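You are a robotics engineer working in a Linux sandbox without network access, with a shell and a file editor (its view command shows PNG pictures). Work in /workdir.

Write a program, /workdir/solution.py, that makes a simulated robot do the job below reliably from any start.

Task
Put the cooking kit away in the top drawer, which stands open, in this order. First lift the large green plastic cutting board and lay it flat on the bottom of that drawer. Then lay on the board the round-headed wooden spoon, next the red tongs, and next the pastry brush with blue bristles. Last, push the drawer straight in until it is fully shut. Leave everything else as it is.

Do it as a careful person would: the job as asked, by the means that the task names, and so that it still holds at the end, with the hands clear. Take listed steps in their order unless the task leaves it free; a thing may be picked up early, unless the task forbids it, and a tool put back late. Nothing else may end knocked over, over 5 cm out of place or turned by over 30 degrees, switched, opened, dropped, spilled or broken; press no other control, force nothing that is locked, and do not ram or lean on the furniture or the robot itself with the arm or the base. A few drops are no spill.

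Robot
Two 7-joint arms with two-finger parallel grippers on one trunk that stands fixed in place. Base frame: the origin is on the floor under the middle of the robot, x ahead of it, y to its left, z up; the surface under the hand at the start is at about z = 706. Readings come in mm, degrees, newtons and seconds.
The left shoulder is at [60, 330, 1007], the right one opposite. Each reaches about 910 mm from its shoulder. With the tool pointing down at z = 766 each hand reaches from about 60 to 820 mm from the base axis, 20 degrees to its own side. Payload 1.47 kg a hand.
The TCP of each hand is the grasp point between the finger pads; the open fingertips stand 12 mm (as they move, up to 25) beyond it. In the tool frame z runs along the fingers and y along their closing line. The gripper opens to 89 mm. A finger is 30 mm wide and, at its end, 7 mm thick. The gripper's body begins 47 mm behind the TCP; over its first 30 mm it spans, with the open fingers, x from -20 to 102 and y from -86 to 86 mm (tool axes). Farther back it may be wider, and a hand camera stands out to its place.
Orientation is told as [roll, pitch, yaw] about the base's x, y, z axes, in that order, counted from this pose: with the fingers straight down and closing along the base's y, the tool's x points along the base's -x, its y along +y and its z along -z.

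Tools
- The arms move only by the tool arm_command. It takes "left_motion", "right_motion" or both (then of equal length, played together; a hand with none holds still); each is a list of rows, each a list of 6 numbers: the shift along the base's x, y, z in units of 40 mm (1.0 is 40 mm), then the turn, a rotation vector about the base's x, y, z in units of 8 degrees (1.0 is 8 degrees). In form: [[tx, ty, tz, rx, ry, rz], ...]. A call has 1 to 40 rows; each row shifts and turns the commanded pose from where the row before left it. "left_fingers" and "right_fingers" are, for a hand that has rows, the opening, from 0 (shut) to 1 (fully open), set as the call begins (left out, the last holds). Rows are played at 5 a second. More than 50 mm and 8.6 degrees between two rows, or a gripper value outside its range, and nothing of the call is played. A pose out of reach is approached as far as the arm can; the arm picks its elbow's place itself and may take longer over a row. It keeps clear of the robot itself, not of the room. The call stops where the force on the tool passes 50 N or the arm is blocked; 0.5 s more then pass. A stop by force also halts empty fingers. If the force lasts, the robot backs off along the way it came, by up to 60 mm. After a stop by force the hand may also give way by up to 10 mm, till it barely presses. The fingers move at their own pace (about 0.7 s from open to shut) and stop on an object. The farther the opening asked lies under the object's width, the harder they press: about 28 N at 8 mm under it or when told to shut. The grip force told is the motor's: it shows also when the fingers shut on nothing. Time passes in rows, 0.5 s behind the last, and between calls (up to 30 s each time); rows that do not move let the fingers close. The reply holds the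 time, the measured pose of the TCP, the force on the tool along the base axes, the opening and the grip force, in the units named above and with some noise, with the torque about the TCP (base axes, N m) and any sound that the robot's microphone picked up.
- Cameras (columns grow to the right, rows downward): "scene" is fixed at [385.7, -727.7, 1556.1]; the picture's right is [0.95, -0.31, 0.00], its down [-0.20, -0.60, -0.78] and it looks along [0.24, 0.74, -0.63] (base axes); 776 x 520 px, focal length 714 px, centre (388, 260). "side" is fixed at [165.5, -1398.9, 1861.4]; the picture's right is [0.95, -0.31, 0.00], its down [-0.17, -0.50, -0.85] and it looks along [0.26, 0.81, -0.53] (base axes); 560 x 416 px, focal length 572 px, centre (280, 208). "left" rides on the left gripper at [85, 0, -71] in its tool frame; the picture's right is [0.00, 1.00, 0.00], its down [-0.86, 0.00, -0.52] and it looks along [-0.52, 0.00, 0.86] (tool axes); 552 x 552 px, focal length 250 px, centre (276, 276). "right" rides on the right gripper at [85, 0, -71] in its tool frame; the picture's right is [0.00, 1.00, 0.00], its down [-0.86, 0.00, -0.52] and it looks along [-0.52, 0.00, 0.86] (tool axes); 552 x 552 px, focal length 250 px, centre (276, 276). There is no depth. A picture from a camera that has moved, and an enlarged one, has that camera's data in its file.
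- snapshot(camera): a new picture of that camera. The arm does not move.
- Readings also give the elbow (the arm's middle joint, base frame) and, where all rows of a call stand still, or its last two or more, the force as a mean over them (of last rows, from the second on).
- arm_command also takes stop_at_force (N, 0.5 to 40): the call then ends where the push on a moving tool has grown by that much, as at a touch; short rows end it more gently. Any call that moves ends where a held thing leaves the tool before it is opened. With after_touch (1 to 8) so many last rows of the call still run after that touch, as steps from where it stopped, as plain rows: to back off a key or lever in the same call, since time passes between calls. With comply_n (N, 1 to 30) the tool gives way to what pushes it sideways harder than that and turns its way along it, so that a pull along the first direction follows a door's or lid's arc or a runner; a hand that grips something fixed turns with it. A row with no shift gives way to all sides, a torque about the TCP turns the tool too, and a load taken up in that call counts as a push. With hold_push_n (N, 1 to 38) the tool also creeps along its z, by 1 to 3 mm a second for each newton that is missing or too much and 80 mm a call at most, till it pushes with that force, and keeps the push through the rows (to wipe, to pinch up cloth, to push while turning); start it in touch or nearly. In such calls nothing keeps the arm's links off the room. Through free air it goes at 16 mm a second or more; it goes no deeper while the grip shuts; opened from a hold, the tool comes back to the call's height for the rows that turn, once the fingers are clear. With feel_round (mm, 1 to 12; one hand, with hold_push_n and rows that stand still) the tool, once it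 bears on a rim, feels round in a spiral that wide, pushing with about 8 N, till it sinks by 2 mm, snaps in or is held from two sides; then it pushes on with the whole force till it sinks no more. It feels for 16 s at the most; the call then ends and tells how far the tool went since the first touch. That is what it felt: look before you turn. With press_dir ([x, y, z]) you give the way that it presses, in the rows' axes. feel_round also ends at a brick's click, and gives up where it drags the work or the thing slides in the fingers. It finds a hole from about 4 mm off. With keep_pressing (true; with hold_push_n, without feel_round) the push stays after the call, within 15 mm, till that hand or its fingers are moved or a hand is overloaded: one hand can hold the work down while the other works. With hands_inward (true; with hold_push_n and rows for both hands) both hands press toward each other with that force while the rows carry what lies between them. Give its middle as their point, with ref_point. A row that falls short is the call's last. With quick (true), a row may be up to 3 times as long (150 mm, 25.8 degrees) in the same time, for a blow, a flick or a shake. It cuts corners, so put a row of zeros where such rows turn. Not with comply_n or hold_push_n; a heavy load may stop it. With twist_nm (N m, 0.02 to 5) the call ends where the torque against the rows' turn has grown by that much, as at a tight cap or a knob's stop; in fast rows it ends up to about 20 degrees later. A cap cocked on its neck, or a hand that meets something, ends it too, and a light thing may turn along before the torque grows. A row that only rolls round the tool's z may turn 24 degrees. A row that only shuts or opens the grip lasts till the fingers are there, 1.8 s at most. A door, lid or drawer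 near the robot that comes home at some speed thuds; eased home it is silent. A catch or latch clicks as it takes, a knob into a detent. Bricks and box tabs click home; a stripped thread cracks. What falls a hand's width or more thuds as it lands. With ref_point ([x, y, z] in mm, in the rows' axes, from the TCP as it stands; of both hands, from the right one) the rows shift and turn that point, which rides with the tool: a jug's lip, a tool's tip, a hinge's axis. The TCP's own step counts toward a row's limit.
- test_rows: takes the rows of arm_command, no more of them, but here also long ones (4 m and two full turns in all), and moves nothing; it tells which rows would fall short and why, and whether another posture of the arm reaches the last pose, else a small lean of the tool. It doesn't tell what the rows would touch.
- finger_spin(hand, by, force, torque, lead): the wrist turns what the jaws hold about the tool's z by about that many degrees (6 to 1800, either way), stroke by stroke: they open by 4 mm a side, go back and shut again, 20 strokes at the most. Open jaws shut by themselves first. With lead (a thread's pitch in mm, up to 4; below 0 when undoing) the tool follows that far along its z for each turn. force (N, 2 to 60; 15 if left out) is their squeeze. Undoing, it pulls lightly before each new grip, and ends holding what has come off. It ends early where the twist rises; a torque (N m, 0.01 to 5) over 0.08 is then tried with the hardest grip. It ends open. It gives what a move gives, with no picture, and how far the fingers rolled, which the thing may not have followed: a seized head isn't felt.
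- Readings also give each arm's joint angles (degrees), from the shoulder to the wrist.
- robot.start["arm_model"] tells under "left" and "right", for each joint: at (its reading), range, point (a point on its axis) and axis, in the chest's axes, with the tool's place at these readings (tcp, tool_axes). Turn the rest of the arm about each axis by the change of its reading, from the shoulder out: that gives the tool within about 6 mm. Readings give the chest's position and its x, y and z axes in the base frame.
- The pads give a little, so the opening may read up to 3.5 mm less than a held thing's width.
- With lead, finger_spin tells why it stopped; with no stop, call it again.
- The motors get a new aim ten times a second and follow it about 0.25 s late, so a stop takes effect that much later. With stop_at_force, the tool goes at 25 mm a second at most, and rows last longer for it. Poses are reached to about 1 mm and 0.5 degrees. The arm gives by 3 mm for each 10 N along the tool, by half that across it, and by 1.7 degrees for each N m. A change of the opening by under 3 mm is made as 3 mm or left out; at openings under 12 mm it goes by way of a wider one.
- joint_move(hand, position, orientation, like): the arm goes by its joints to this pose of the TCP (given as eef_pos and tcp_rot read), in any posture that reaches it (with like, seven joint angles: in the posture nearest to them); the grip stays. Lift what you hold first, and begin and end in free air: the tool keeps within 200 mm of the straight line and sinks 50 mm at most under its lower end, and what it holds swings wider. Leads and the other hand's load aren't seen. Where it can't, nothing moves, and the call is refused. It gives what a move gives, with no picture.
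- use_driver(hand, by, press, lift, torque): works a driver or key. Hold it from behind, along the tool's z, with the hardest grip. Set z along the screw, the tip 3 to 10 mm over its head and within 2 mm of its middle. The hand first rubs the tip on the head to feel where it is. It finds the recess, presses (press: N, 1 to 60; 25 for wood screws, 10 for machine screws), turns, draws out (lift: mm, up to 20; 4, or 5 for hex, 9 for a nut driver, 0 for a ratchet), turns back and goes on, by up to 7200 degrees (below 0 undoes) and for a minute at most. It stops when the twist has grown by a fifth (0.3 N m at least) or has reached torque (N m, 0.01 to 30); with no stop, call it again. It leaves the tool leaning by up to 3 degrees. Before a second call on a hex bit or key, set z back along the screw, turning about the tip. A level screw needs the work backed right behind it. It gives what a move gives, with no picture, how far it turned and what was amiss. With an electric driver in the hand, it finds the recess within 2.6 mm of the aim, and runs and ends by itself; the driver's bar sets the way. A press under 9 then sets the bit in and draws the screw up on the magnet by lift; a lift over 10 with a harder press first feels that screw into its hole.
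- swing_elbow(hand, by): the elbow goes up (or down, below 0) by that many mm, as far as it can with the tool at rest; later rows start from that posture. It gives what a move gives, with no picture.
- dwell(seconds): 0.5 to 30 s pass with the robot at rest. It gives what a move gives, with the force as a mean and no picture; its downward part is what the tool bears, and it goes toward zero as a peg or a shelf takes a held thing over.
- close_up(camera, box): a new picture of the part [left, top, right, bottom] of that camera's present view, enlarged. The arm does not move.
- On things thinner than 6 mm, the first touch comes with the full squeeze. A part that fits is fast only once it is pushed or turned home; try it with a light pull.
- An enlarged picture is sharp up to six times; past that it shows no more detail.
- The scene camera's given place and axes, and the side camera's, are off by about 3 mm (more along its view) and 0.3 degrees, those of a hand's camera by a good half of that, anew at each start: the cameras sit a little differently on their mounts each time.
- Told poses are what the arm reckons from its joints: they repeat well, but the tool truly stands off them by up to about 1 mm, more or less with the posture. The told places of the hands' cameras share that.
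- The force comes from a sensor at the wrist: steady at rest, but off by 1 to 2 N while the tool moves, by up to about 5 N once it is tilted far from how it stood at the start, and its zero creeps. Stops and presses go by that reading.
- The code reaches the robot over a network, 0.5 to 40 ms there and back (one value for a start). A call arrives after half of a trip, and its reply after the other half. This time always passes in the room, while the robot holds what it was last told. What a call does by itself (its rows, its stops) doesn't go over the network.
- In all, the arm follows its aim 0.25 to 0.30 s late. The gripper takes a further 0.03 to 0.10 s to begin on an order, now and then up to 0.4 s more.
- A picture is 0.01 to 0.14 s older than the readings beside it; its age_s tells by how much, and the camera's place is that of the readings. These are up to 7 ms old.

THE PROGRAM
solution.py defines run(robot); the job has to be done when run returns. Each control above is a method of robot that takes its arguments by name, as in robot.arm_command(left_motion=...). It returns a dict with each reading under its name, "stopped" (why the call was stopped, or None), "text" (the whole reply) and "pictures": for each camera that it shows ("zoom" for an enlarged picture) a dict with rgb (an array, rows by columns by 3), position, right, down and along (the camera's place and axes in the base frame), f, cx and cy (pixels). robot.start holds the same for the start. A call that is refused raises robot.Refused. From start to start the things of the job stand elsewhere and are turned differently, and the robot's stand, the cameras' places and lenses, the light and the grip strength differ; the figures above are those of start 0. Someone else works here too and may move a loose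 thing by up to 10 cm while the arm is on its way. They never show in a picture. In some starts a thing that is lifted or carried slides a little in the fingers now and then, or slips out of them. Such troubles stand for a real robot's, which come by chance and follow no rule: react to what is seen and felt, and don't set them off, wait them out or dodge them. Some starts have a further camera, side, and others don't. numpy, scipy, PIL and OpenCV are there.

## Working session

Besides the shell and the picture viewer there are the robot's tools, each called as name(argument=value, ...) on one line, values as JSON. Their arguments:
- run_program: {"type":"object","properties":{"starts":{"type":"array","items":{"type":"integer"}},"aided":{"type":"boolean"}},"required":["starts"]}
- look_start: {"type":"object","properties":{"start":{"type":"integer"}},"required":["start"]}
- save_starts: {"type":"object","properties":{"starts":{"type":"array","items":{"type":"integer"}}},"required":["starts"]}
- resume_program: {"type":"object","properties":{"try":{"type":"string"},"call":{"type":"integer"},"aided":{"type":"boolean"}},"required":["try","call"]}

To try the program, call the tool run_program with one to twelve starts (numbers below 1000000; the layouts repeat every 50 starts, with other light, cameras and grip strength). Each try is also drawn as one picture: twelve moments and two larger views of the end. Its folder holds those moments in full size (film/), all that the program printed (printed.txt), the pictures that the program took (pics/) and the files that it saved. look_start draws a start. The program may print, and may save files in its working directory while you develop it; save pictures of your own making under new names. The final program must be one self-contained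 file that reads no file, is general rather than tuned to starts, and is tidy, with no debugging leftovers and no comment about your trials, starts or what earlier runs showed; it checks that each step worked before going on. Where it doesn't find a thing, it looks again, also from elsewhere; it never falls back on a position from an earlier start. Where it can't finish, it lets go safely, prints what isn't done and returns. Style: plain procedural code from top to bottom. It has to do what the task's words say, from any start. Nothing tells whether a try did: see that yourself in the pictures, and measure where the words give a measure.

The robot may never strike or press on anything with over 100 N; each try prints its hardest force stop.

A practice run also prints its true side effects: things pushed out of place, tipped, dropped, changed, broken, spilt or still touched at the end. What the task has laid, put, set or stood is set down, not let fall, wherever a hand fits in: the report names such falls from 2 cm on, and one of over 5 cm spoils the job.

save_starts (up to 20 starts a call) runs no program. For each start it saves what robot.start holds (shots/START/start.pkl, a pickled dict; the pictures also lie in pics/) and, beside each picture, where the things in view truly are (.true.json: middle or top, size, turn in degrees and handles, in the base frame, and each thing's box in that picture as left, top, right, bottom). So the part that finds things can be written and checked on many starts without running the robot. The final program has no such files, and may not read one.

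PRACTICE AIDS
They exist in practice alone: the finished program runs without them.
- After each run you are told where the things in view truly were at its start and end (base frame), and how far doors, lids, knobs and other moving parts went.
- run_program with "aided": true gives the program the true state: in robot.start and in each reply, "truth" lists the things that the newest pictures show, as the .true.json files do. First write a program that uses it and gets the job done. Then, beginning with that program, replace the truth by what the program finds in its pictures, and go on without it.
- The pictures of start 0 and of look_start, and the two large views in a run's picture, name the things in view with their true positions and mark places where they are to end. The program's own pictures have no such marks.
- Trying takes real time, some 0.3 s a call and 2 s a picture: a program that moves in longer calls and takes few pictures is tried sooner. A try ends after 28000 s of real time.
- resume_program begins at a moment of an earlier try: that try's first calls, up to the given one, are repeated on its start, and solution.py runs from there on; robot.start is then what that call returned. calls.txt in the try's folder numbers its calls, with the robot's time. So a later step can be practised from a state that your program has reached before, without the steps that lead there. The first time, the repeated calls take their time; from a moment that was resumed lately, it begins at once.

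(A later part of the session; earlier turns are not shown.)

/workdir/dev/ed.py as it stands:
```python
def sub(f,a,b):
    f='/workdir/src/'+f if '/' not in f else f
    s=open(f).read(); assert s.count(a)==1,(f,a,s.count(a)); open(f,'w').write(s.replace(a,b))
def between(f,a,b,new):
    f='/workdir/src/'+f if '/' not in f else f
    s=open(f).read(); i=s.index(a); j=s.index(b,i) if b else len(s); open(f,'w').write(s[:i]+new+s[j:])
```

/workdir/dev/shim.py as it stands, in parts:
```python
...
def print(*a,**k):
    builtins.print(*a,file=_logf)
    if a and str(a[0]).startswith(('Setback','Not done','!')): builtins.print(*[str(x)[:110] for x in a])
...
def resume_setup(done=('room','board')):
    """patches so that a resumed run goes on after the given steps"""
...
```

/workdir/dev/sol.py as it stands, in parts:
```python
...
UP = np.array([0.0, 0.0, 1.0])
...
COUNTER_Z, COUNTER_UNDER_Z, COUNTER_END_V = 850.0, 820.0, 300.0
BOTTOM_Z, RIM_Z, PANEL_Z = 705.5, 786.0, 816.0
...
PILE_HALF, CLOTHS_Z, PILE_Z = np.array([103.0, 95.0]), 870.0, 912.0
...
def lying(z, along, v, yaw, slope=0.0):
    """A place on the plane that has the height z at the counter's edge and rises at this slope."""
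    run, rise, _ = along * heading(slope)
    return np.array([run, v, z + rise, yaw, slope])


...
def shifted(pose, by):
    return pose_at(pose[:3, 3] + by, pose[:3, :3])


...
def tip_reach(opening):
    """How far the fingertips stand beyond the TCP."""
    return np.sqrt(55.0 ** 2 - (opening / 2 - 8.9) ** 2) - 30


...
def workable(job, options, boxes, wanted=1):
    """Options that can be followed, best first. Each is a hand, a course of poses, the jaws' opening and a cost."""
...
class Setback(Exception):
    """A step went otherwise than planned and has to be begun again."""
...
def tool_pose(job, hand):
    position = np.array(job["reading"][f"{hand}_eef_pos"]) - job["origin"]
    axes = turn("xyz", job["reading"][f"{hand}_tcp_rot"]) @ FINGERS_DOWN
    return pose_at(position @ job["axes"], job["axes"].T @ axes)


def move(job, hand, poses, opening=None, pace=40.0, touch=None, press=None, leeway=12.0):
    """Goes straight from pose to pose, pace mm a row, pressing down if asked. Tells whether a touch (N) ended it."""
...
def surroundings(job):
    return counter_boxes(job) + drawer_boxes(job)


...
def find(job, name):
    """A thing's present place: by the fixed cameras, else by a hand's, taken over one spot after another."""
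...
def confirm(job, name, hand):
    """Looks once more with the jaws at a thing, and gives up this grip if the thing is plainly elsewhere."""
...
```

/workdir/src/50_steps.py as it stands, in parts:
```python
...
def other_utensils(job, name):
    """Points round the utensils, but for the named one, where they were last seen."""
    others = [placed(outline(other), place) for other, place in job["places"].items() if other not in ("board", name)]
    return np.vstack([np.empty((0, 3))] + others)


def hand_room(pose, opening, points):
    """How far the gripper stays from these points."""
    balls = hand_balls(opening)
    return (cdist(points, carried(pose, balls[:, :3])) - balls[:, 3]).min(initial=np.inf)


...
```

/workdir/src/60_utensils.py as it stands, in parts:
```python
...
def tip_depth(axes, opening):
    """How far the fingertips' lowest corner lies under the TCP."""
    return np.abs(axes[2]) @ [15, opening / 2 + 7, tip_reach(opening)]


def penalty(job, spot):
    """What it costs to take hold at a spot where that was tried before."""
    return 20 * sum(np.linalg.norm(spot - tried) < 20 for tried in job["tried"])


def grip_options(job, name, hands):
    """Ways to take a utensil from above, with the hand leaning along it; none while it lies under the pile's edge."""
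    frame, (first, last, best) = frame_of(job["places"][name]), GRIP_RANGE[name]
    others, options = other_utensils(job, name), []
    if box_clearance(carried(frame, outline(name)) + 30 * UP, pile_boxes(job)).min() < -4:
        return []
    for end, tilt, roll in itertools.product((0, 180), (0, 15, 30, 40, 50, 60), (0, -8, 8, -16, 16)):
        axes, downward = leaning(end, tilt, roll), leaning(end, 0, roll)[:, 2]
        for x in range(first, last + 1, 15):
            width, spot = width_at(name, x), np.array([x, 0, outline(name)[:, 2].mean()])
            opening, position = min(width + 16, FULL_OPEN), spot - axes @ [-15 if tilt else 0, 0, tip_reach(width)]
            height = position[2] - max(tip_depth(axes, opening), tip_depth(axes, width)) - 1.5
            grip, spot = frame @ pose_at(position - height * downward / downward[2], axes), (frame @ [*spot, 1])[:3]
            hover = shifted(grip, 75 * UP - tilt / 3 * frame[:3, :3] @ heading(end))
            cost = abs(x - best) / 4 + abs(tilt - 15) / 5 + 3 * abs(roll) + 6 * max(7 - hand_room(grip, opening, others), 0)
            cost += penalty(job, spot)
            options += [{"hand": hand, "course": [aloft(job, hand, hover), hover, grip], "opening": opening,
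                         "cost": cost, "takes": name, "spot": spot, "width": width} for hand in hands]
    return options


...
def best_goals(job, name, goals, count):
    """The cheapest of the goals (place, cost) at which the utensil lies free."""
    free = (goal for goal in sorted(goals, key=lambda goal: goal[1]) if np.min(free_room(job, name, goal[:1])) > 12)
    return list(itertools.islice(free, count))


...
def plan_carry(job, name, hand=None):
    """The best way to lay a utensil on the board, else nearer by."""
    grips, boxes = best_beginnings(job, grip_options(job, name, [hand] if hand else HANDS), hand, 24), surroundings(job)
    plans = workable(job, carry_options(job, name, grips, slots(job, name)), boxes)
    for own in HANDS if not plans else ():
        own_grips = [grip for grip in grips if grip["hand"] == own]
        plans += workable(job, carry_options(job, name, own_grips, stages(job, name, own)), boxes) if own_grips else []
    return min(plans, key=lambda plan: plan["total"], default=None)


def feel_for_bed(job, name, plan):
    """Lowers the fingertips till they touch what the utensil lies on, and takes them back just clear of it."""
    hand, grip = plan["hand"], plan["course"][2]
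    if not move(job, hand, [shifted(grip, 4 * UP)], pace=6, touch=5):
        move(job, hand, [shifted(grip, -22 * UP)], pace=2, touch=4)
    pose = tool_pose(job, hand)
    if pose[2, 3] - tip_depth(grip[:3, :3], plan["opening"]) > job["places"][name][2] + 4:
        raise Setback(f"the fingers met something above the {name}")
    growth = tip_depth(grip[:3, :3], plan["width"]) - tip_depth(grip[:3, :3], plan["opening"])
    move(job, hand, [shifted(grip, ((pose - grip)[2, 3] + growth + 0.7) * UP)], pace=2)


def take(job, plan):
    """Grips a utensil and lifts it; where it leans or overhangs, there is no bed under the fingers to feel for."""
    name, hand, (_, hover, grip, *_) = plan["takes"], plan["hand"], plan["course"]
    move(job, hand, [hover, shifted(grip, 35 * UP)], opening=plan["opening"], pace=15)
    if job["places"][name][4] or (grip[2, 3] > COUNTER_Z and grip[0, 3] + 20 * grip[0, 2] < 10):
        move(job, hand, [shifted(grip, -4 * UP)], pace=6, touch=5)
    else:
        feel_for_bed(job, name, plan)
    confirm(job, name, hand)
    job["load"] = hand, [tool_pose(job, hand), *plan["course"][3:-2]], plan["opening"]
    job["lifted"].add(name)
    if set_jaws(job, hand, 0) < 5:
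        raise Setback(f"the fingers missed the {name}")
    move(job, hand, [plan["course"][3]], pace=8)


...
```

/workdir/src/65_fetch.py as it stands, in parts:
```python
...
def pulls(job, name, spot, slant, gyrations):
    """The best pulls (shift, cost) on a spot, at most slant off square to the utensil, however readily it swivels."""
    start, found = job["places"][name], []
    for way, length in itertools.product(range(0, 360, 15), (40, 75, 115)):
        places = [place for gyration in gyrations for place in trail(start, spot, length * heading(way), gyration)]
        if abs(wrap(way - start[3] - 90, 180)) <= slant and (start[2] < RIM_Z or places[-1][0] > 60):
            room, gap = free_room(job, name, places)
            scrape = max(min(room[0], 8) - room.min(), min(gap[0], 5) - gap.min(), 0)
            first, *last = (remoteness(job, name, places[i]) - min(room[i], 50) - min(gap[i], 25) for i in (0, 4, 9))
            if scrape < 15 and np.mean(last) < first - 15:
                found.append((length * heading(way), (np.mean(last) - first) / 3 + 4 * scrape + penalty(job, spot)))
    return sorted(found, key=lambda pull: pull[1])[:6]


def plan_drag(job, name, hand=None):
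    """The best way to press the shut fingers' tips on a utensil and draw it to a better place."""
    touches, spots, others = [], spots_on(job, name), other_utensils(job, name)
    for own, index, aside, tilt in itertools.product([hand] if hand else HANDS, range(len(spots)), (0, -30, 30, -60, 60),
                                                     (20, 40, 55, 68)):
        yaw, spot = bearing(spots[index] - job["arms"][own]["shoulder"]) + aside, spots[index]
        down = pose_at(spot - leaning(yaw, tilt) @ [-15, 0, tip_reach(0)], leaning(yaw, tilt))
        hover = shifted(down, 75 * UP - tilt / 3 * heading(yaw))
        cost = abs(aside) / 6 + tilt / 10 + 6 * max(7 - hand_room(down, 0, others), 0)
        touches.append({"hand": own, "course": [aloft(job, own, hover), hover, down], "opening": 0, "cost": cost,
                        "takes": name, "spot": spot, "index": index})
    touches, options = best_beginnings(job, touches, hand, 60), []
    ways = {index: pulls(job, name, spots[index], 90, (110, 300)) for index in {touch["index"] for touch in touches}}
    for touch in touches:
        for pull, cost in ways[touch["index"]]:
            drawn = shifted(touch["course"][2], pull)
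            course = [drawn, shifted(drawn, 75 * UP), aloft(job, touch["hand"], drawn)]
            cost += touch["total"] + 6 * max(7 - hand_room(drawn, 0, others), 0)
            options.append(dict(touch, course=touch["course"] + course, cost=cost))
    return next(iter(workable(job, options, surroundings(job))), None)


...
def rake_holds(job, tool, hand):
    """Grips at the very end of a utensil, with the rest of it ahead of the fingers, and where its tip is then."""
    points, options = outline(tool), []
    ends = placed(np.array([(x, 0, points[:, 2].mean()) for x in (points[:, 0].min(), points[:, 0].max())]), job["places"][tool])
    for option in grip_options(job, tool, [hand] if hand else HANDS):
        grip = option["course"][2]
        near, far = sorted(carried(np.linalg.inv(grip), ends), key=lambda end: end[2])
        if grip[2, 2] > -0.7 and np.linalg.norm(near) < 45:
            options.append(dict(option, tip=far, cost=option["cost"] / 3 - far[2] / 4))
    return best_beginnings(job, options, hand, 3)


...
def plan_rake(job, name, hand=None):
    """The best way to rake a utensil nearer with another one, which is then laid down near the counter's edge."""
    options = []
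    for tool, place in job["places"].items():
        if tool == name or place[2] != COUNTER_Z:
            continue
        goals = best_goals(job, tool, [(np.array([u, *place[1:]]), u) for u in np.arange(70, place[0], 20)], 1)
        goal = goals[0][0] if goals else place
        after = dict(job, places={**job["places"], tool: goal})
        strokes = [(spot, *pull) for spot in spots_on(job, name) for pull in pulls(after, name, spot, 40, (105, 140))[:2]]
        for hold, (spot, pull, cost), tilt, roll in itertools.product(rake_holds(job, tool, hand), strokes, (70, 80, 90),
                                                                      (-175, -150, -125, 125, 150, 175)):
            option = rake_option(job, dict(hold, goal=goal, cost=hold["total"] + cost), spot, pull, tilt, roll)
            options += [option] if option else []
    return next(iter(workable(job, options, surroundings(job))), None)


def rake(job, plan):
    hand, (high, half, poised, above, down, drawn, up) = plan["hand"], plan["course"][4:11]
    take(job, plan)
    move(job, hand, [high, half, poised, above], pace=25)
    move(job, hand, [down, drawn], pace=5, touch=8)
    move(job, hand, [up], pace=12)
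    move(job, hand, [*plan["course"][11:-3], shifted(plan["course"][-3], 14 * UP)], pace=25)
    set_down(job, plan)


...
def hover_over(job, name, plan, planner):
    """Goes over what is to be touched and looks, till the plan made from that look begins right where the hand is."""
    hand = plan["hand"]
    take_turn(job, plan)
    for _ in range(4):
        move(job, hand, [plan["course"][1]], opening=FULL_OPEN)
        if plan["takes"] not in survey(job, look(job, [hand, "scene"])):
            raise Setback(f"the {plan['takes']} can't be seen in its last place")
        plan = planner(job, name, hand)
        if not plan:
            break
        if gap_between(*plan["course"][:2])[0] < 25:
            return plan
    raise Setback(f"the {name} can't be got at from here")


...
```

View /workdir/runs/030_start22/film.png

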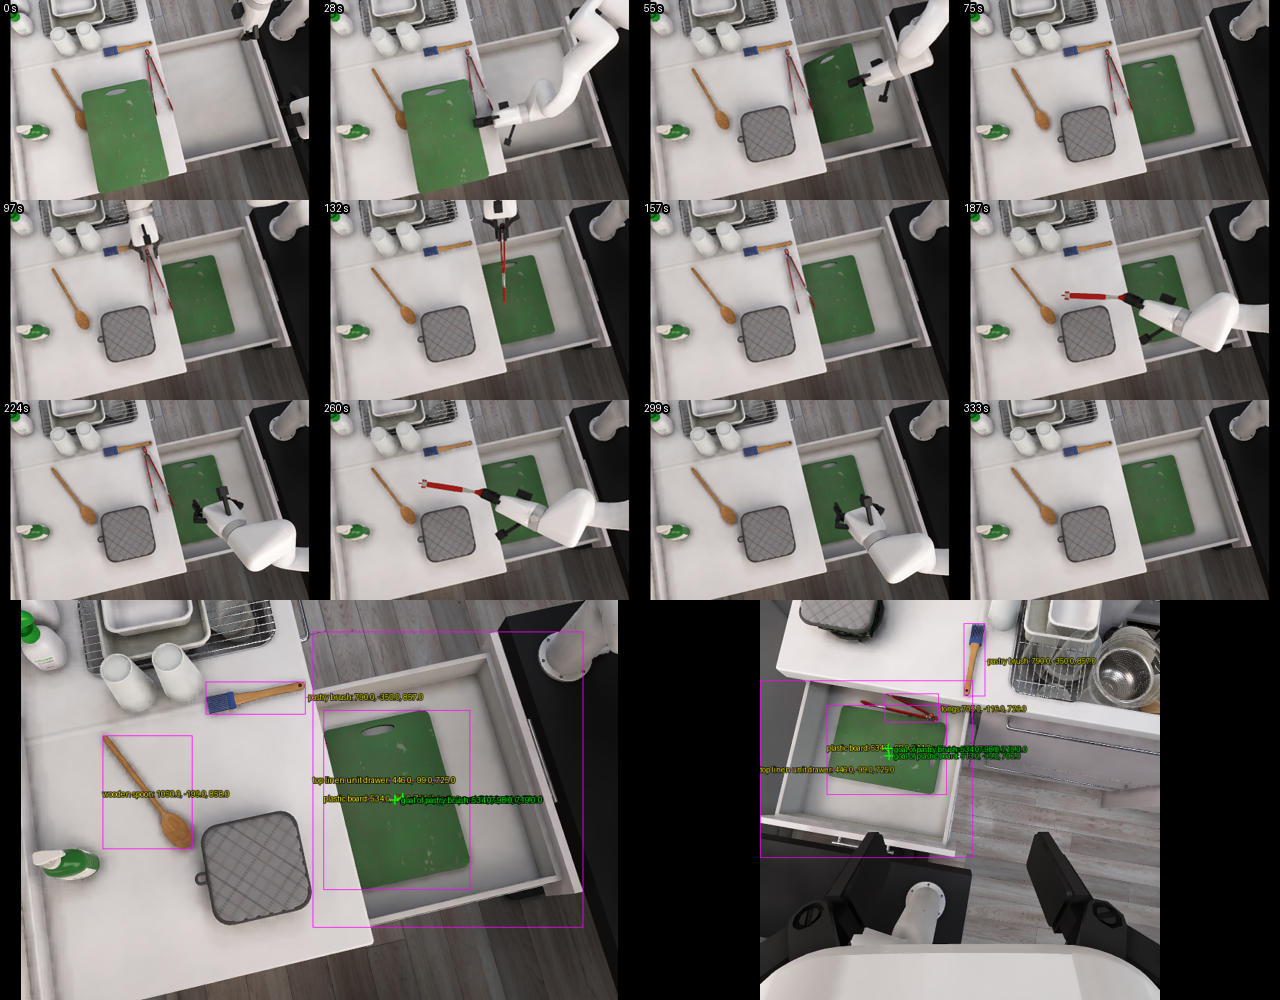

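```bash
cd /workdir; cut -c1-175 runs/029_start18/log.txt | grep -v "see board" | sed -n 8,62p | sed -E 's/ q \[[^]]*\]//; s/like \[[^]]*\]//'; echo; cut -c1-175 runs/031_start16/log.txt | grep -v "see board" | sed -n 8,36p | sed -E 's/ q \[[^]]*\]//; s/like \[[^]]*\]//'
```

```text
      see brush [ 124.  -250.   850.    -0.5    0. ] 0.92 err [4. 1.] -0.5 true [ 120. -251.  857.] tilt 4 z [849.0, 864.0] @3
   plan carry spoon 0.4 None
   plan drag spoon 0.1 None
   plan rake spoon 7.4 ('right', 'tongs', -278, 60, '[-115.    0.]', -54)
  [4] 94s joi r [   5.9 -180.3 1060. ] t60 y-1 F [0.2 0.  0.4] w 88.8 0.0   
  [5] 95s arm r [   4.7 -179.9  954.4] t60 y-2 F [0.6 0.2 1. ] w 88.8 0.1   
      see spoon [411.4 -24.8 850.  101.8   0. ] 0.8 err [ 1.8 -1.9] -1.2 true [410. -27. 858.] tilt 0 z [850.0, 866.0] @7
      see tongs [ 163.  -173.5  850.  -176.4    0. ] 0.82 err [-7.1 -0.4] -0.4 true [ 147. -189.  865.] tilt 0 z [850.0, 880.0] @7
      see brush [ 126.  -250.9  850.    -0.1    0. ] 0.98 err [6.  0.1] -0.1 true [ 120. -251.  857.] tilt 4 z [849.0, 864.0] @7
   plan rake spoon 4.2 ('right', 'tongs', -270, 60, '[-111.1  -29.8]', -53)
  [8] 104s arm r [  30.5 -180.1  914.7] t60 y-1 F [0.4 0.  0.9] w 88.8 0.0   
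  [9] 106s arm r [  29.9 -179.9  883.2] t61 y-1 F [0.3 0.  0.4] w 88.8 0.1   
  [10] 108s arm r [  30.6 -180.4  875.9] t61 y-1 F [ 0.2 -0.5  1.5] w 88.8 0.0  stopped in row 7 (right hand): the force on the tool changed by
  [11] 108s arm r [  29.6 -179.7  877.9] t60 y-1 F [0.3 0.2 0.3] w 88.8 0.0   
      see tongs [ 156.  -173.   850.  -176.3    0. ] 0.77 err [-0.1 -1.4] -0.3 true [ 147. -189.  865.] tilt 0 z [850.0, 880.0] @13
  [14] 116s arm r [  29.5 -180.2  877.9] t60 y-1 F [0.4 0.2 0.2] w 7.2 11.4   
  [15] 118s arm r [  30.  -179.4  928.7] t60 y-1 F [ 0.7  0.2 -0.9] w 7.2 10.5   
  [16] 126s arm r [ 223.6 -194.4 1004.7] t80 y-2 F [0.5 0.  0.1] w 7.2 10.7   
  [17] 134s arm r [ 113.8 -223.3  958. ] t80 y-2 F [ 0.9  0.2 -0.6] w 7.2 10.5   
  [18] 135s arm r [ 112.2 -224.1 1003.8] t80 y-2 F [ 0.7  0.2 -0.8] w 7.2 11.3   
  [19] 144s arm r [ -62.5 -179.2  910.3] t60 y-1 F [ 0.5  0.  -0.8] w 7.2 10.5   
  [20] 144s arm r [ -61.9 -180.   893.3] t61 y-1 F [ 0.4  0.3 -0.3] w 7.2 10.6   
  [21] 147s arm r [ -63.2 -180.   870.7] t60 y-1 F [1.5 1.1 2. ] w 7.2 10.8   
  [22] 149s arm r [ -63.8 -180.2  869.6] t60 y-1 F [0.2 0.1 0.7] w 86.7 0.1   
  [23] 151s arm r [ -62.6 -179.4  914.3] t61 y-1 F [0.5 0.1 0.4] w 86.7 0.0   
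  [24] 152s arm r [ -61.8 -180.4  955.1] t61 y-0 F [0.5 0.2 0.5] w 86.7 0.1   
  [25] 154s arm r [ -62.9 -180.   954.4] t61 y-0 F [0.4 0.1 0.6] w 86.7 0.1   
      see spoon [371.  -30.6 850.   70.3   0. ] 0.75 err [ 1.9 -1.5] -1.7 true [369. -32. 858.] tilt 0 z [850.0, 866.0] @27
      see tongs [  65.  -183.4  850.  -180.7    0. ] 0.9 err [ 2.  -1.6] -0.7 true [  57. -199.  861.] tilt 2 z [841.0, 881.0] @27
      see brush [ 127.2 -250.7  850.    -0.1    0. ] 0.95 err [7.2 0.3] -0.1 true [ 120. -251.  857.] tilt 4 z [849.0, 864.0] @27
  [28] 158s arm r [ -63.2 -179.8 1060.8] t60 y-1 F [0.4 0.1 0.2] w 86.7 0.0   
      see spoon [374.4 -32.3 850.   71.    0. ] 0.99 err [ 1.4 -5.3] -1.0 true [369. -32. 858.] tilt 0 z [850.0, 866.0] @29
      see tongs [  68.9 -182.1  850.  -181.5    0. ] 0.83 err [-1.9 -2.9] -1.5 true [  57. -199.  861.] tilt 2 z [841.0, 881.0] @29
      see brush [ 124.1 -250.1  850.    -0.4    0. ] 0.92 err [4.1 0.9] -0.4 true [ 120. -251.  857.] tilt 4 z [849.0, 864.0] @29
   plan carry spoon 0.3 None
   plan drag spoon 0.1 None
   plan rake spoon 5.2 ('right', 'tongs', -275, 60, '[-115.    0.]', -83)
  [30] 167s joi r [ -84.4 -178.4 1059.9] t60 y-2 F [0.2 0.2 0.6] w 86.7 0.1   
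  [31] 168s arm r [ -83.5 -177.7  948.5] t60 y-2 F [-0.1  0.3  0.4] w 86.7 0.1   
      see spoon [370.3 -29.9 850.   70.2   0. ] 0.68 err [ 2.4 -0.6] -1.8 true [369. -32. 858.] tilt 0 z [850.0, 866.0] @33
      see tongs [  65.3 -183.3  850.  -180.5    0. ] 0.89 err [ 1.7 -1.7] -0.5 true [  57. -199.  861.] tilt 2 z [841.0, 881.0] @33
      see brush [ 126.6 -250.4  850.    -0.1    0. ] 0.97 err [6.6 0.6] -0.1 true [ 120. -251.  857.] tilt 4 z [849.0, 864.0] @33
   plan rake spoon 3.7 ('right', 'tongs', -266, 60, '[-115.    0.]', -77)
  [34] 176s arm r [ -67.4 -182.7  908.3] t60 y-0 F [ 0.2 -0.1  0.4] w 86.7 0.0   
  [35] 178s arm r [ -68.2 -181.6  870.6] t60 y-1 F [0.2 0.  0.2] w 86.7 0.1   
      see tongs [  66.7 -183.6  850.  -179.9    0. ] 0.81 err [ 0.3 -1.4] 0.1 true [  57. -199.  861.] tilt 2 z [841.0, 881.0] @37
  [38] 182s arm r [ -68.3 -181.9  870.9] t60 y-1 F [ 1.2 -0.1  2.9] w 6.7 27.5   
  [39] 184s arm r [ -68.5 -182.2  922.3] t60 y-0 F [ 0.5  0.1 -0.9] w 6.7 27.8   
  [40] 193s arm r [ 107.1 -204.1 1120.4] t90 y2 F [ 0.3  0.1 -1. ] w 6.7 28.0   
  [41] 194s arm r [ 121.2 -203.3 1003.5] t90 y2 F [ 0.6  0.  -0.8] w 6.7 28.1   
  [42] 202s arm r [   4.6 -204.   958.5] t90 y1 F [-0.2 -0.1  1.1] w 6.7 27.8   
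  [43] 203s arm r [   4.6 -204.3 1002.7] t89 y1 F [ 0.6  0.  -0.9] w 6.7 27.4   
  [44] 212s arm r [ -67.6 -181.6 1120.7] t60 y-1 F [ 0.3  0.2 -1.1] w 6.7 28.0   
  [45] 215s arm r [ -67.5 -181.9  888.3] t60 y-1 F [ 0.3  0.2 -1.4] w 6.7 27.5   
  [46] 217s arm r [ -67.6 -182.6  879.5] t61 y-1 F [ 1.2 -0.1  0.1] w 6.7 27.6  stopped in row 6 (right hand): the force on the tool changed by

      see brush [  75.1 -293.9  850.    15.4    0. ] 0.97 err [-4.8  1.4] 0.4 true [  80. -294.  856.] tilt 2 z [849.0, 863.0] @3
   plan carry spoon 0.3 None
   plan drag spoon 0.1 None
   plan rake spoon 4.7 ('right', 'tongs', 1, 60, '[-81.3 -81.3]', -81)
  [4] 96s joi r [  10.6 -199.5 1060.3] t60 y-4 F [1.  0.6 0.1] w 88.8 0.0   
  [5] 98s arm r [  78.3 -177.9  947.5] t60 y-4 F [ 1.1  0.5 -0.1] w 88.8 0.1   
      see spoon [382.2 -91.2 850.   -7.4   0. ] 0.93 err [-0.9  0.7] 0.6 true [383. -92. 858.] tilt 0 z [850.0, 866.0] @7
      see tongs [ 239.  -185.1  850.   176.2    0. ] 0.86 err [ 1.1 -2.6] 0.2 true [ 229. -201.  865.] tilt 0 z [850.0, 880.0] @7
      see brush [  81.8 -289.   850.    15.     0. ] 0.65 err [3.1 4.4] -0.0 true [  80. -294.  856.] tilt 2 z [849.0, 863.0] @7
   plan rake spoon 3.4 ('right', 'tongs', 1, 60, '[-81.3 -81.3]', -79)
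  [8] 105s arm r [ 105.8 -176.1  910.2] t60 y-4 F [1.  0.7 0.3] w 88.8 0.0   
  [9] 107s arm r [ 106.5 -176.6  877.4] t60 y-4 F [0.9 0.7 0.3] w 88.8 0.1   
  [10] 109s arm r [ 106.3 -176.4  869.1] t60 y-4 F [1.1 0.5 1. ] w 88.0 0.1  stopped in row 8 (right hand): the force on the tool changed by as
  [11] 111s arm r [ 106.2 -176.   872.2] t60 y-4 F [0.7 0.7 0.1] w 87.2 0.0   
      see tongs [ 239.3 -185.   850.   176.2    0. ] 0.81 err [ 0.8 -2.6] 0.2 true [ 229. -201.  865.] tilt 0 z [850.0, 880.0] @13
  [14] 118s arm r [ 106.7 -178.2  875.4] t60 y-4 F [-0.9 -1.2  3.9] w 6.8 13.7   
  [15] 121s arm r [ 105.2 -173.8  919.1] t60 y-3 F [ 0.6  0.8 -1.2] w 6.8 13.5   
  [16] 130s arm r [  49.4 -175.7 1029.4] t80 y5 F [ 0.6  0.9 -2.1] w 6.8 13.7   
  [17] 130s arm r [  50.9 -175.5 1007. ] t80 y5 F [ 0.8  1.1 -2. ] w 6.8 13.5   
  [18] 138s arm r [ -32.5 -255.5  960.5] t80 y4 F [0.5 0.9 0.9] w 7.2 14.4   
  [19] 141s arm r [ -33.  -256.5 1007. ] t79 y4 F [ 0.9  0.9 -2. ] w 6.8 14.5   
  [20] 149s arm r [ -38.3 -187.   988.5] t60 y-4 F [ 1.   0.5 -1.2] w 6.8 13.8   
  [21] 151s arm r [ -63.3 -177.5  887.1] t60 y-4 F [ 0.6  0.7 -1.6] w 6.8 13.8   
  [22] 153s arm r [ -64.  -176.2  867.9] t61 y-4 F [1.  0.8 1. ] w 6.8 13.6  stopped in row 8 (right hand): the force on the tool changed by as
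  [23] 155s arm r [ -63.6 -175.8  867.8] t60 y-4 F [0.8 0.7 0.2] w 86.8 0.1   
  [24] 157s arm r [ -63.1 -176.2  908. ] t60 y-3 F [0.7 0.5 0. ] w 86.8 0.0   
  [25] 158s arm r [ -62.  -176.5  948.3] t60 y-4 F [ 0.7  0.7 -0.1] w 86.8 0.0   
  [26] 160s arm r [ -62.3 -176.6  948.4] t60 y-4 F [0.7 0.6 0.1] w 86.8 0.0   
      see spoon [ 300.6 -136.1  850.     8.5    0. ] 0.95 err [-4.   2.6] -0.5 true [ 305. -138.  858.] tilt 0 z [850.0, 866.0] @28
```

View /workdir/runs/029_start18/film.png

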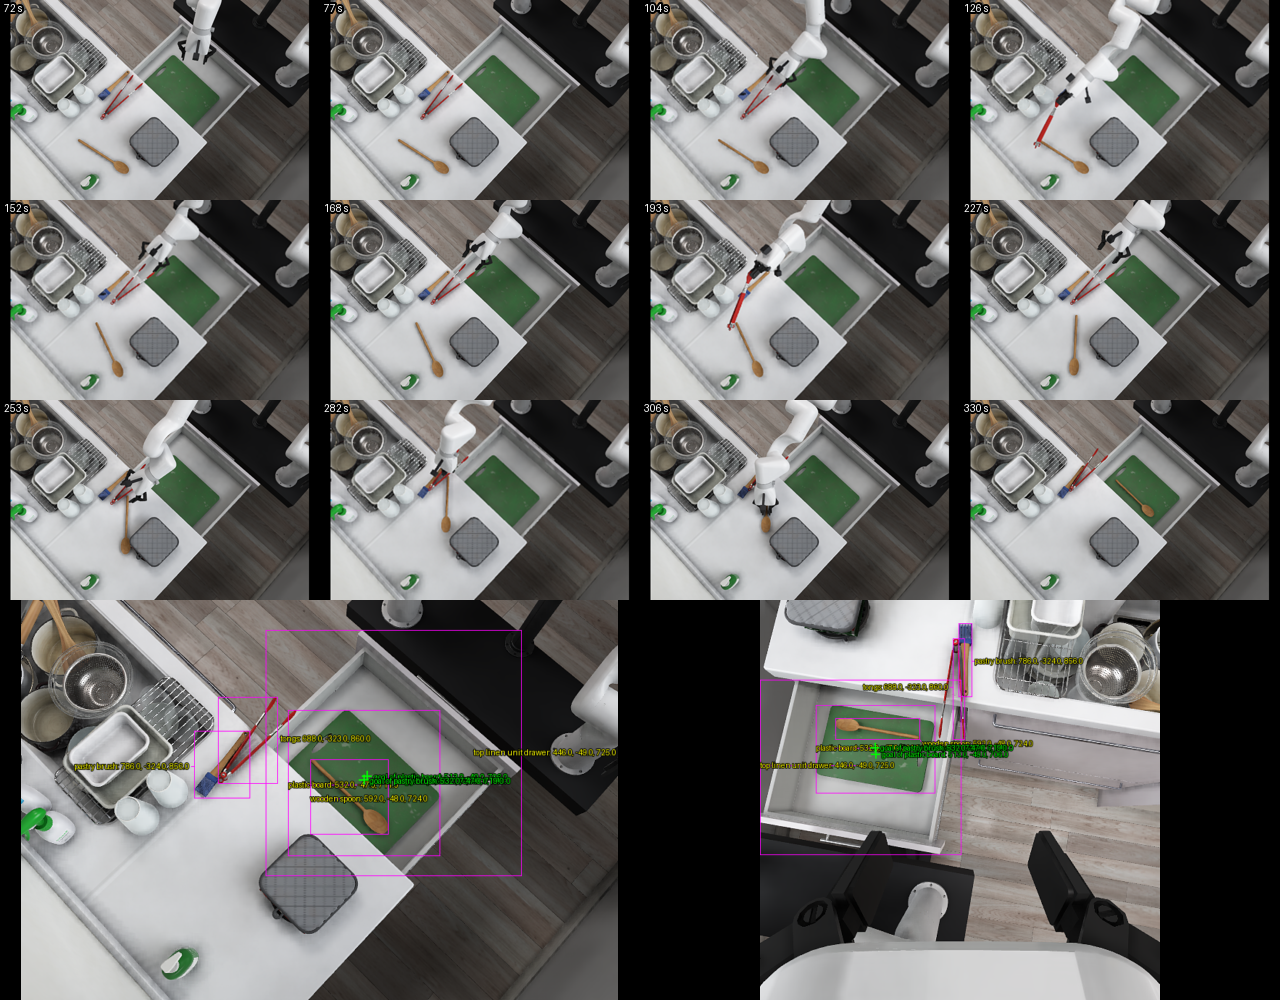

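```bash
cd /workdir; for d in runs/*/; do f=$d/log.txt; [ -f $f ] || f=$d/printed.txt; python3 - "$f" <<'E'
import sys,re
f=sys.argv[1]
try: L=open(f).read().split('\n')
except: sys.exit()
last=''
for i,l in enumerate(L):
    if l.startswith('Done'): last=l[6:22]
    if 'left the tool' in l and l.startswith('  [') and 'left the tool' not in L[i-1] and 'left the tool' not in L[i-2]:
        print(f.split('/')[1],'after:',last,'|',re.sub(' +',' ',l)[:62], l[l.find('stopped'):][:20])
E
done; ls runs | wc -l; cat dev/t_fetch.py dev/fake.py | head -80
```

```text
012_start0 after: find the drawer. |  [30] 61s arm r [-255. -1.6 848. ] t25 y1 F [-0.8 1.1 -0.4] w  stopped in row 6 (ri
013_start2 after: lay the tongs on |  [85] 180s arm r [-252.4 7.8 771.6] t15 y89 F [-0. -0.8 -0.3]  stopped in row 34 (r
013_start5 after: lay the board in |  [46] 93s arm r [141.7 -79. 954.4] t30 y4 F [ 0.3 -0.1 0.3] w  stopped in row 7 (ri
013_start5 after: lay the board in |  [58] 117s arm r [ 25.4 -80.9 970.4] t30 y5 F [0.3 0.4 0.3] w  stopped in row 5 (ri
013_start5 after: lay the board in |  [70] 141s arm r [-16.8 -72.4 969.5] t15 y19 F [ 0.5 -0. 0.2]  stopped in row 7 (ri
013_start5 after: lay the board in |  [82] 171s arm r [-75.8 53.7 761.4] t15 y91 F [ 0. 0.3 -0.2] w stopped in row 38 (r
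017_start5 after:  |  [2] 96s arm r [ 38.8 -80.1 971.6] t30 y4 F [ 0.4 0.5 -0.1] w  stopped in row 4 (ri
018_start2 after:  |  [48] 71s arm r [ 79. -260.1 920.8] t30 y-14 F [-0.3 -0.4 -0.3 stopped in row 5 (ri
018_start2 after:  |  [56] 81s arm r [ 69.6 -266.8 936.4] t50 y-22 F [-0.1 -0.5 -0. stopped in row 1 (ri
018_start2 after:  |  [64] 91s arm r [ 85.1 -275.4 940.7] t15 y-23 F [ 0.2 -0.2 0.  stopped in row 1 (ri
018_start3 after:  |  [16] 34s arm r [143.5 -50.2 901.8] t30 y3 F [-1.3 -2.4 2.9] w stopped in row 1 (ri
018_start5 after:  |  [43] 65s arm r [ 120.5 -250.9 924.1] t30 y-0 F [ 0.2 -0.1 -0. stopped in row 5 (ri
018_start5 after:  |  [111] 188s arm r [ 96.1 -268.4 948.1] t50 y1 F [0.6 0.3 0.1]  stopped in row 18 (r
022_start10 after: lay the board in |  [62] 123s arm l [-68. 45.2 763.1] t41 y-81 F [-0.5 -0.7 0.1]  stopped in row 40 (l
022_start12 after: lay the board in |  [51] 110s arm r [-82.6 -50.5 776.3] t51 y97 F [ 0.1 0.1 -0.2] stopped in row 40 (r
022_start14 after: lay the board in |  [90] 155s arm l [-69.6 44.6 760.8] t40 y-90 F [ 1.1 -0.4 -0.7 stopped in row 33 (l
022_start2 after: find the drawer. |  [25] 45s arm l [-252.3 -1.1 967.3] t58 y-0 F [-0.9 -1.3 -0.2] stopped in row 23 (l
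022_start2 after: lay the board in |  [52] 92s arm r [-115.8 6.5 790.1] t30 y-99 F [ 0.1 -0.6 -0.1] stopped in row 37 (r
023_start15 after: lay the board in |  [52] 110s arm r [-159. -26.2 814.7] t40 y-55 F [-0.5 -0.6 -0. stopped in row 30 (r
023_start17 after: lay the board in |  [61] 123s arm l [123.3 -90.1 918.4] t40 y6 F [-0.8 -0.7 2.4]  stopped in row 4 (le
023_start36 after: lay the board in |  [61] 119s arm l [-121.9 -108.9 894.6] t30 y-3 F [ 0.1 0.2 -0. stopped in row 10 (l
023_start36 after: lay the board in |  [148] 271s arm l [-133.2 -55.6 761.1] t15 y19 F [ 0.3 -0. -0. stopped in row 11 (l
024_start17 after: lay the board in |  [51] 97s arm r [167.3 -83.4 894.4] t40 y5 F [-0.8 -1.8 1.2] w stopped in row 2 (ri
024_start17 after: lay the board in |  [109] 207s arm l [-169.4 -66.1 824.9] t30 y42 F [-1.3 -0.6 1. stopped in row 11 (l
024_start17 after: lay the tongs on |  [181] 331s arm r [-111.3 -101.5 861.3] t15 y-1 F [-0.7 -0.9 0 stopped in row 5 (ri
024_start33 after: lay the tongs on |  [101] 192s arm r [ -34.5 -175.4 894.8] t15 y4 F [-0.3 -0. -0. stopped in row 6 (ri
024_start36 after: find the drawer. |  [25] 48s arm l [-236.6 -0.5 893.7] t50 y1 F [ 0.2 -0.2 0. ] w stopped in row 27 (l
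025_start18 after: find the drawer. |  [31] 62s arm l [-256.8 2.3 822.4] t24 y-1 F [-0.2 -0.3 0.2] w stopped in row 5 (le
025_start22 after: find the drawer. |  [32] 64s arm r [-249.8 -0.8 789.8] t28 y2 F [-1.2 -0.3 -4.8]  stopped in row 3 (ri
025_start35 after: lay the board in |  [53] 107s arm r [-71.4 -36.4 777.5] t40 y-90 F [-0.6 -0.2 0.1 stopped in row 22 (r
030_start22 after: find the drawer. |  [75] 280s arm l [ -88.9 71.2 1100.9] t51 y-77 F [ 0.2 -0.6 0. stopped in row 40 (l
73
from fake import *
for a in sys.argv[1:]:
    i,n,*pl=a.split(':'); job=fake(int(i)); job['places']['board']=np.array([-130,0,705.5,90.,0])
    for m in UTENSILS[:UTENSILS.index(n)]: job['places'][m]=slots(job,m)[0][0]
    if pl: job['places'][n]=lying(850,*map(float,pl))
    print(a)
    for k in range(6):
        pl=job['places'][n]
        t=time.time();p,f,_=choose(job,n)
        if not p: print('    NONE')
        if not p: break
        C=p['course'];m=p['takes']
        out=f"   {f.__name__} {p['hand']} {m} x{(p['spot']-job['places'][m][:3])@heading(job['places'][m][3]):.0f} t{np.degrees(np.arccos(-C[2][2,2])):.0f} c{p['total']:.0f} {time.time()-t:.0f}s"
        if f is plan_carry: new=p['goal']
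        elif f is plan_drag: pull=(C[3]-C[2])[:3,3]; new=trail(pl,p['spot'],pull,180)[-1]; out+=f' pull {pull}'
        else:
            pull=(C[9]-C[8])[:3,3]; tip=carried(C[8],p['tip'][None])[0]; sp=tip+24*pull/np.linalg.norm(pull); new=trail(pl,sp,pull,120)[-1]
            d=C[8][:3,:3]@p['tip']; out+=f" tip {tip} pull {pull} pitch {np.degrees(np.arcsin(-d[2]/np.linalg.norm(d))):.0f} tilt {np.degrees(np.arccos(-C[8][2,2])):.0f} xz {C[8][2,0]:.2f}"
        if f is plan_rake: job['places'][m]=p['goal']
        print(out,'->',new[:4],flush=True); job['places'][n]=new
        if new[2]<800: break
import sys,time; sys.path.insert(0,'/workdir/dev')
import sol; from sol import *; from tr import *; from wire import W
np.set_printoptions(precision=1,suppress=True,linewidth=170)
N={'board':'plastic board','spoon':'wooden spoon','tongs':'tongs','brush':'pastry brush'}
class Rb: pass
def fake(i):
    s=start(i);o,R=W(i);o=o+R[:,0]*157;T=truth(i);y0=np.degrees(np.arctan2(R[1,0],R[0,0]))
    rb=Rb();rb.start=s;job={'robot':rb,'reading':dict(s),'places':{},'tried':[],'lifted':set(),'done':[],'panel':-439.}
    set_room(job,o,y0)
    for n in N:
        t=T[N[n]];c=(t['centre']-o)@R;yaw=t['yaw']-y0
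        if n=='tongs': c=c-turn('z',yaw)@[10,14,0]
        job['places'][n]=np.array([c[0],c[1],912 if n=='board' else 850,yaw,0])
    job['pile']=job['places']['board'][:2].copy()
    def trav(job,plan): job['reading'][plan['hand']+'_joint angles']=plan['posture']
    sol.travel=trav
    for h in HANDS: park(job,h)
    return job
def why(job,opt,boxes):
    hand=opt['hand'];arm=job['arms'][hand];body=body_balls(job,hand);C=np.array(opt['course']);ws=np.broadcast_to(opt['opening'],len(C))
    for q in (postures(arm,C[:1])[0] if 'posture' not in opt else [opt['posture']]):
        q=q[None];out=[]
        for leg in range(len(C)-1):
            worst=[0,999,999,999,999];inf=['']*5
            for s in np.linspace(0,1,12):
                T=between(C[leg:leg+1],C[leg+1:leg+2],s);q=settle(arm,q,T,3)
                P,_,t=arm_at(arm,q);sp=np.minimum(q-arm['range'][:,0],arm['range'][:,1]-q)[0];sp[3]=min(sp[3],q[0,3]-ELBOW_STRAIGHT)
                L,r=link_balls(P);g=hand_balls(ws[leg+1]);c=np.vstack([L[0],carried(t[0],g[:,:3])]);r=np.r_[r,g[:,3]]
                room=box_clearance(c,boxes)-r;b=(ball_clearance(c,body)-r)[4:]
                d=gap_between(t,T)[0][0]
                if d>2: out.append(f'{leg}:miss{d:.0f}')
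                elif sp.min()<8: out.append(f'{leg}:J{sp.argmin()+1}')
                elif room.min()<0: out.append(f'{leg}:box b{room.argmin()} {room.min():.0f} {c[room.argmin()]}')
                elif b.min()<0: out.append(f'{leg}:body b{b.argmin()+4} {b.min():.0f}')
                else: continue
                break
        print('      ',q[0],out)
```

```bash
cd /workdir; for d in 022_start2 024_start36; do grep -n -A14 "\[24\]" runs/$d/log.txt | grep -v "see spoon\|see tongs\|see brush" | cut -c1-200 | sed -E 's/ q \[[^]]*\]//; s/like \[[^]]*\]//' | head -14; done; grep -h -o "stopped in row [0-9]* ([a-z]* hand): the held.*" runs/024_start36/log.txt | head -2; sed -n 20,28p runs/024_start36/calls.txt | cut -c1-200
```

```text
25:  [24] 40s arm l [ 59.7 102.4 952.7] t88 y-2 F [ -1.7  -1.5 -10.4] w 11.2 27.8   
26-  [25] 45s arm l [-252.3   -1.1  967.3] t58 y-0 F [-0.9 -1.3 -0.2] w 0.0 23.4  stopped in row 23 (left hand): the held thing left the tool; the commanded pose is now
27-Setback: stopped in row 23 (left hand): the held thing left the tool; the commanded pose is now the measured one.
28-  [26] 46s arm l [-252.3   -1.1  967.2] t58 y-1 F [-0.8 -1.3 -0.2] w 0.0 23.1   
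29-  [27] 48s arm l [-252.2   -1.   967.2] t58 y-1 F [-0.8 -1.3 -0.3] w 30.0 0.2   
30-  [28] 49s arm l [-253.2   -0.9 1027.1] t58 y-1 F [-0.6 -1.7  0. ] w 30.0 0.1   
31-  [29] 50s arm l [-251.6   -1.  1059.9] t58 y-1 F [-0.5 -1.6 -0.1] w 30.0 0.1   
32-      see board [-173.8  -21.8  705.5   80. ] 0.89 err [-7.1 -4.6] 0.1 true [-170.5  -29.7  711. ] tilt 0 z [705.0, 716.0] @31
36-  [32] 55s joi l [-255.2   -2.6 1060.9] t30 y-42 F [ 0.1 -0.7  0.2] w 30.0 0.0   
37-  [33] 57s arm l [-255.2   -2.5 1060.8] t30 y-42 F [ 0.1 -0.5  0. ] w 88.8 0.1   
38-      see board [-169.6  -31.   705.5   80.2] 1.0 err [1.2 1.1] 0.3 true [-170.5  -29.7  711. ] tilt 0 z [705.0, 716.0] @35
25:  [24] 42s arm l [ 63.2 107.  956.1] t88 y0 F [ 0.2 -0.2 -9.6] w 11.2 27.8   
26-  [25] 48s arm l [-236.6   -0.5  893.7] t50 y1 F [ 0.2 -0.2  0. ] w 0.0 21.9  stopped in row 27 (left hand): the held thing left the tool; the commanded pose is now 
27-Setback: stopped in row 27 (left hand): the held thing left the tool; the commanded pose is now the measured one.
28-  [26] 50s arm l [-236.9    0.3  891.6] t50 y1 F [ 0.4 -0.   0. ] w 0.0 22.5   
29-  [27] 52s arm l [-236.9    0.3  891.6] t50 y1 F [ 0.4 -0.2  0. ] w 30.0 0.0   
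30-  [28] 54s arm l [-237.4   -0.5  951.6] t50 y1 F [0.4 0.2 0.2] w 30.0 0.0   
31-  [29] 55s arm l [-237.     1.2 1059.3] t50 y1 F [ 0.3 -0.2 -0.1] w 30.0 0.1   
32-      see board [-117.5  -10.8  705.5   92.7    0. ] 0.64 err [-4.   0.6] -0.1 true [-117.9  -14.8  711. ] tilt 0 z [705.0, 716.0] @31
36-  [32] 61s joi l [-204.     1.7 1060.7] t30 y-24 F [ 0.2 -0.1  0. ] w 30.0 0.1   
37-  [33] 63s arm l [-203.9    0.7 1061.1] t30 y-24 F [ 0.1 -0.   0.1] w 88.8 0.1   
38-      see board [-120.4  -12.   705.5   93.     0. ] 0.83 err [-3.  -2.3] 0.2 true [-117.9  -14.8  711. ] tilt 0 z [705.0, 716.0] @35
stopped in row 27 (left hand): the held thing left the tool; the commanded pose is now the measured one 
stopped in row 27 (left hand): the held thing left the tool; the commanded pose is now the measured one.
20 38.5 s arm_command
21 38.5 s snapshot
22 38.7 s snapshot
23 38.9 s snapshot
24 42.4 s arm_command
25 48.3 s arm_command
26 50.5 s arm_command
27 52.0 s arm_command
28 53.6 s arm_command
```

```bash
cd /workdir/dev; cp -r ../src src_ctx5; cat ed.py; python3 - <<'E'
from ed import *
f='60_utensils.py'
sub(f,'''    return np.abs(axes[2]) @ [15, opening / 2 + 7, tip_reach(opening)]
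''','''    return np.abs(axes[2]) @ [15, opening / 2 + 7, tip_reach(opening)]


def tip_growth(axes, opening):
    """How much lower the fingertips come as they shut."""
    return max(tip_depth(axes, width) for width in np.linspace(opening, 10, 4)) - tip_depth(axes, opening)
''')
sub(f,"height = position[2] - max(tip_depth(axes, opening), tip_depth(axes, width)) - 1.5","height = position[2] - tip_depth(axes, opening) - tip_growth(axes, opening) - 1.5")
sub(f,'''"cost": cost, "takes": name, "spot": spot, "width": width} for hand in hands]''','''"cost": cost, "takes": name, "spot": spot} for hand in hands]''')
between(f,'def feel_for_bed','    confirm(job, name, hand)','''def feel_for_bed(job, name, plan):
    """Lowers the fingertips to what the utensil lies on, where that is under them, and sets them just clear of it."""
    hand, grip = plan["hand"], plan["course"][2]
    growth, deepest = tip_growth(grip[:3, :3], plan["opening"]), -14 if job["places"][name][2] < BOTTOM_Z + 20 else -3
    if not move(job, hand, [shifted(grip, 4 * UP)], pace=6, touch=5):
        move(job, hand, [shifted(grip, (deepest - growth - 5) * UP)], pace=2, touch=4)
    height = (tool_pose(job, hand) - grip)[2, 3] + growth + 0.7
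    if height > 4:
        raise Setback(f"the fingers met something above the {name}")
    move(job, hand, [shifted(grip, max(height, deepest) * UP)], pace=2)


def take(job, plan):
    name, hand, (_, hover, grip, *_) = plan["takes"], plan["hand"], plan["course"]
    move(job, hand, [hover, shifted(grip, 35 * UP)], opening=plan["opening"], pace=15)
    feel_for_bed(job, name, plan)
''')
f='65_fetch.py'
sub(f,'''            scrape = max(min(room[0], 8) - room.min(), min(gap[0], 5) - gap.min(), 0)
''','''            scrape = max(min(room[0], 8) - room.min(), 4 * (min(gap[0], 14) - gap.min()), 0)
''')
sub(f,'''        if tool == name or place[2] != COUNTER_Z:
            continue
        goals = best_goals(job, tool, [(np.array([u, *place[1:]]), u) for u in np.arange(70, place[0], 20)], 1)
        goal = goals[0][0] if goals else place
''','''        if tool in (name, "board") or place[2] not in (COUNTER_Z, PILE_Z):
            continue
        on_pile = lying(PILE_Z, *job["pile"], place[3])
        goal = on_pile if best_goals(job, tool, [(on_pile, 0)], 1) else place
''')
sub(f,"which is then laid down near the counter's edge.","which is then laid out of the way on the pile.")
sub(f,'''    move(job, hand, [down, drawn], pace=5, touch=8)
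''','''    move(job, hand, [down], pace=4, touch=4)
    move(job, hand, [shifted(tool_pose(job, hand), (drawn - down)[:3, 3] + UP)], pace=5, touch=12)
''')
sub(f,'''options.append(dict(option, tip=far, cost=option["cost"] / 3 - far[2] / 4))''','''options.append(dict(option, tip=far, cost=option["cost"] / 3 + option["opening"] / 3 - far[2] / 4))''')
sub(f,'''            raise Setback(f"the {plan['takes']} can't be seen in its last place")''','''            del job["places"][plan["takes"]]
            raise Setback(f"there is no sign of the {plan['takes']} at the last place")''')
E
cd ..; ./mk; cd dev; OMP_NUM_THREADS=1 timeout 550 python3 t_fetch.py 16:spoon 18:spoon 22:spoon 38:spoon 35:tongs
```

```text
def sub(f,a,b):
    f='/workdir/src/'+f if '/' not in f else f
    s=open(f).read(); assert s.count(a)==1,(f,a,s.count(a)); open(f,'w').write(s.replace(a,b))
def between(f,a,b,new):
    f='/workdir/src/'+f if '/' not in f else f
    s=open(f).read(); i=s.index(a); j=s.index(b,i) if b else len(s); open(f,'w').write(s[:i]+new+s[j:])
1482 solution.py
16:spoon
   plan_rake right tongs x-73 t60 c-42 8s tip [337.9 -66.3 848. ] pull [-81.3 -81.3   0. ] pitch 34 tilt 70 xz -0.54 -> [ 301.6 -155.5  850.     8.3]
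   plan_drag right spoon x-138 t55 c-26 4s pull [-111.1  -29.8    0. ] -> [ 189.8 -180.9  850.    10.1]
   plan_carry right spoon x10 t50 c54 3s -> [-78.    0.  716.5  90. ]
18:spoon
   plan_rake right tongs x-281 t60 c-14 9s tip [ 459.4 -137.   848. ] pull [-115.    0.    0.] pitch 33 tilt 70 xz -0.54 -> [348.  -27.5 850.   75.9]
   plan_rake left tongs x-103 t60 c-47 4s tip [ 343.6 -130.8  848. ] pull [-111.1  -29.8    0. ] pitch 33 tilt 80 xz -0.85 -> [275.2 -75.1 850.   54.3]
   plan_drag right spoon x-138 t40 c-25 2s pull [-111.1  -29.8    0. ] -> [ 182.6 -120.8  850.    44.2]
   plan_carry right spoon x40 t50 c26 1s -> [-78.    0.  716.5  90. ]
22:spoon
   plan_rake right brush x244 t60 c-32 7s tip [384.7   4.5 848. ] pull [-99.6 -57.5   0. ] pitch 33 tilt 80 xz -0.98 -> [ 327.5 -126.   850.   136. ]
   plan_drag right spoon x138 t55 c-29 1s pull [-111.1  -29.8    0. ] -> [ 236.8 -128.7  850.   150.1]
   plan_carry right spoon x40 t40 c33 1s -> [-78.    0.  716.5  90. ]
38:spoon
   plan_drag right spoon x113 t55 c-3 2s pull [-53. -53.   0.] -> [ 315.   -77.   850.  -102.4]
   plan_carry right spoon x25 t41 c91 3s -> [-78.    0.  716.5 -90. ]
35:tongs
   plan_drag right tongs x126 t40 c-48 2s pull [-99.6 -57.5   0. ] -> [160.6 -75.5 850.  179. ]
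   plan_carry right tongs x-10 t30 c19 2s -> [-156.     0.   716.5   90. ]
```

```bash
cd /workdir/dev; python3 - <<'E'
from ed import *
f='50_steps.py'
sub(f,'''def hand_room(''','''def obstacles(job, name):
    """The surroundings, with a box round what lies on the pile, unless that is the named utensil."""
    points = other_utensils(job, name)
    points = points[points[:, 2] > PILE_Z]
    return surroundings(job) + ([(points.min(axis=0) - 8, points.max(axis=0) + 8)] if len(points) else [])


def hand_room(''')
f='60_utensils.py'
sub(f,"hand, 24), surroundings(job)\n","hand, 24), obstacles(job, name)\n")
f='65_fetch.py'
sub(f,'''cost=cost))
    return next(iter(workable(job, options, surroundings(job))), None)''','''cost=cost))
    return next(iter(workable(job, options, obstacles(job, name))), None)''')
E
cd ..; cat > dev/x6.py <<'E'
STEPS={k:STEPS[k] for k in ("room","board","spoon","tongs","brush","check")}
ATTEMPTS=7
resume_setup()
E
./mk dev/x6.py
```

```text
1492 solution.py
```

resume_program(try="026_start22", call=37, aided=true)

```text
start 22: the program ran to its end; ended at 119 s after 9 calls; force stops 0; side effects: none; picture: runs/032_start22/film.png
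truly, at the start (base frame, mm): plastic board middle [870.0, 10.0, 917.0], turned -90.0 degrees; top linen unit drawer inside top [513.0, -99.0, 706.0], turned -90.0 degrees; wooden spoon middle [1064.0, -189.0, 858.0], turned 110.0 degrees; tongs middle [694.0, -174.0, 865.0], turned 93.0 degrees; pastry brush middle [790.0, -350.0, 857.0], turned 0.0 degrees; top linen unit drawer middle [445.0, -99.0, 725.0], slid to 450.0 (shut 0.0, open 495.0)
truly, at the end (base frame, mm): plastic board middle [534.0, -99.0, 711.0], turned -90.0 degrees; top linen unit drawer inside top [513.0, -99.0, 706.0], turned -90.0 degrees; wooden spoon middle [1064.0, -189.0, 858.0], turned 110.0 degrees; tongs middle [694.0, -174.0, 865.0], turned 93.0 degrees; pastry brush middle [790.0, -350.0, 857.0], turned 0.0 degrees; top linen unit drawer middle [445.0, -99.0, 725.0], slid to 450.0 (shut 0.0, open 495.0)
truly, parts that move: top linen unit drawer slides from 0 (shut) to 495 (open) mm: 450 at the start, 450 to 450 on the way, 450 at the end
Setback: neither arm can reach the spoon.
Setback: neither arm can reach the spoon.
Setback: neither arm can reach the spoon.
Setback: neither arm can reach the spoon.
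Setback: neither arm can reach the spoon.
Setback: neither arm can reach the spoon.
Setback: neither arm can reach the spoon.
Not done: lay the spoon on the board; lay the tongs on the board; lay the brush on the board; see that all lie
```

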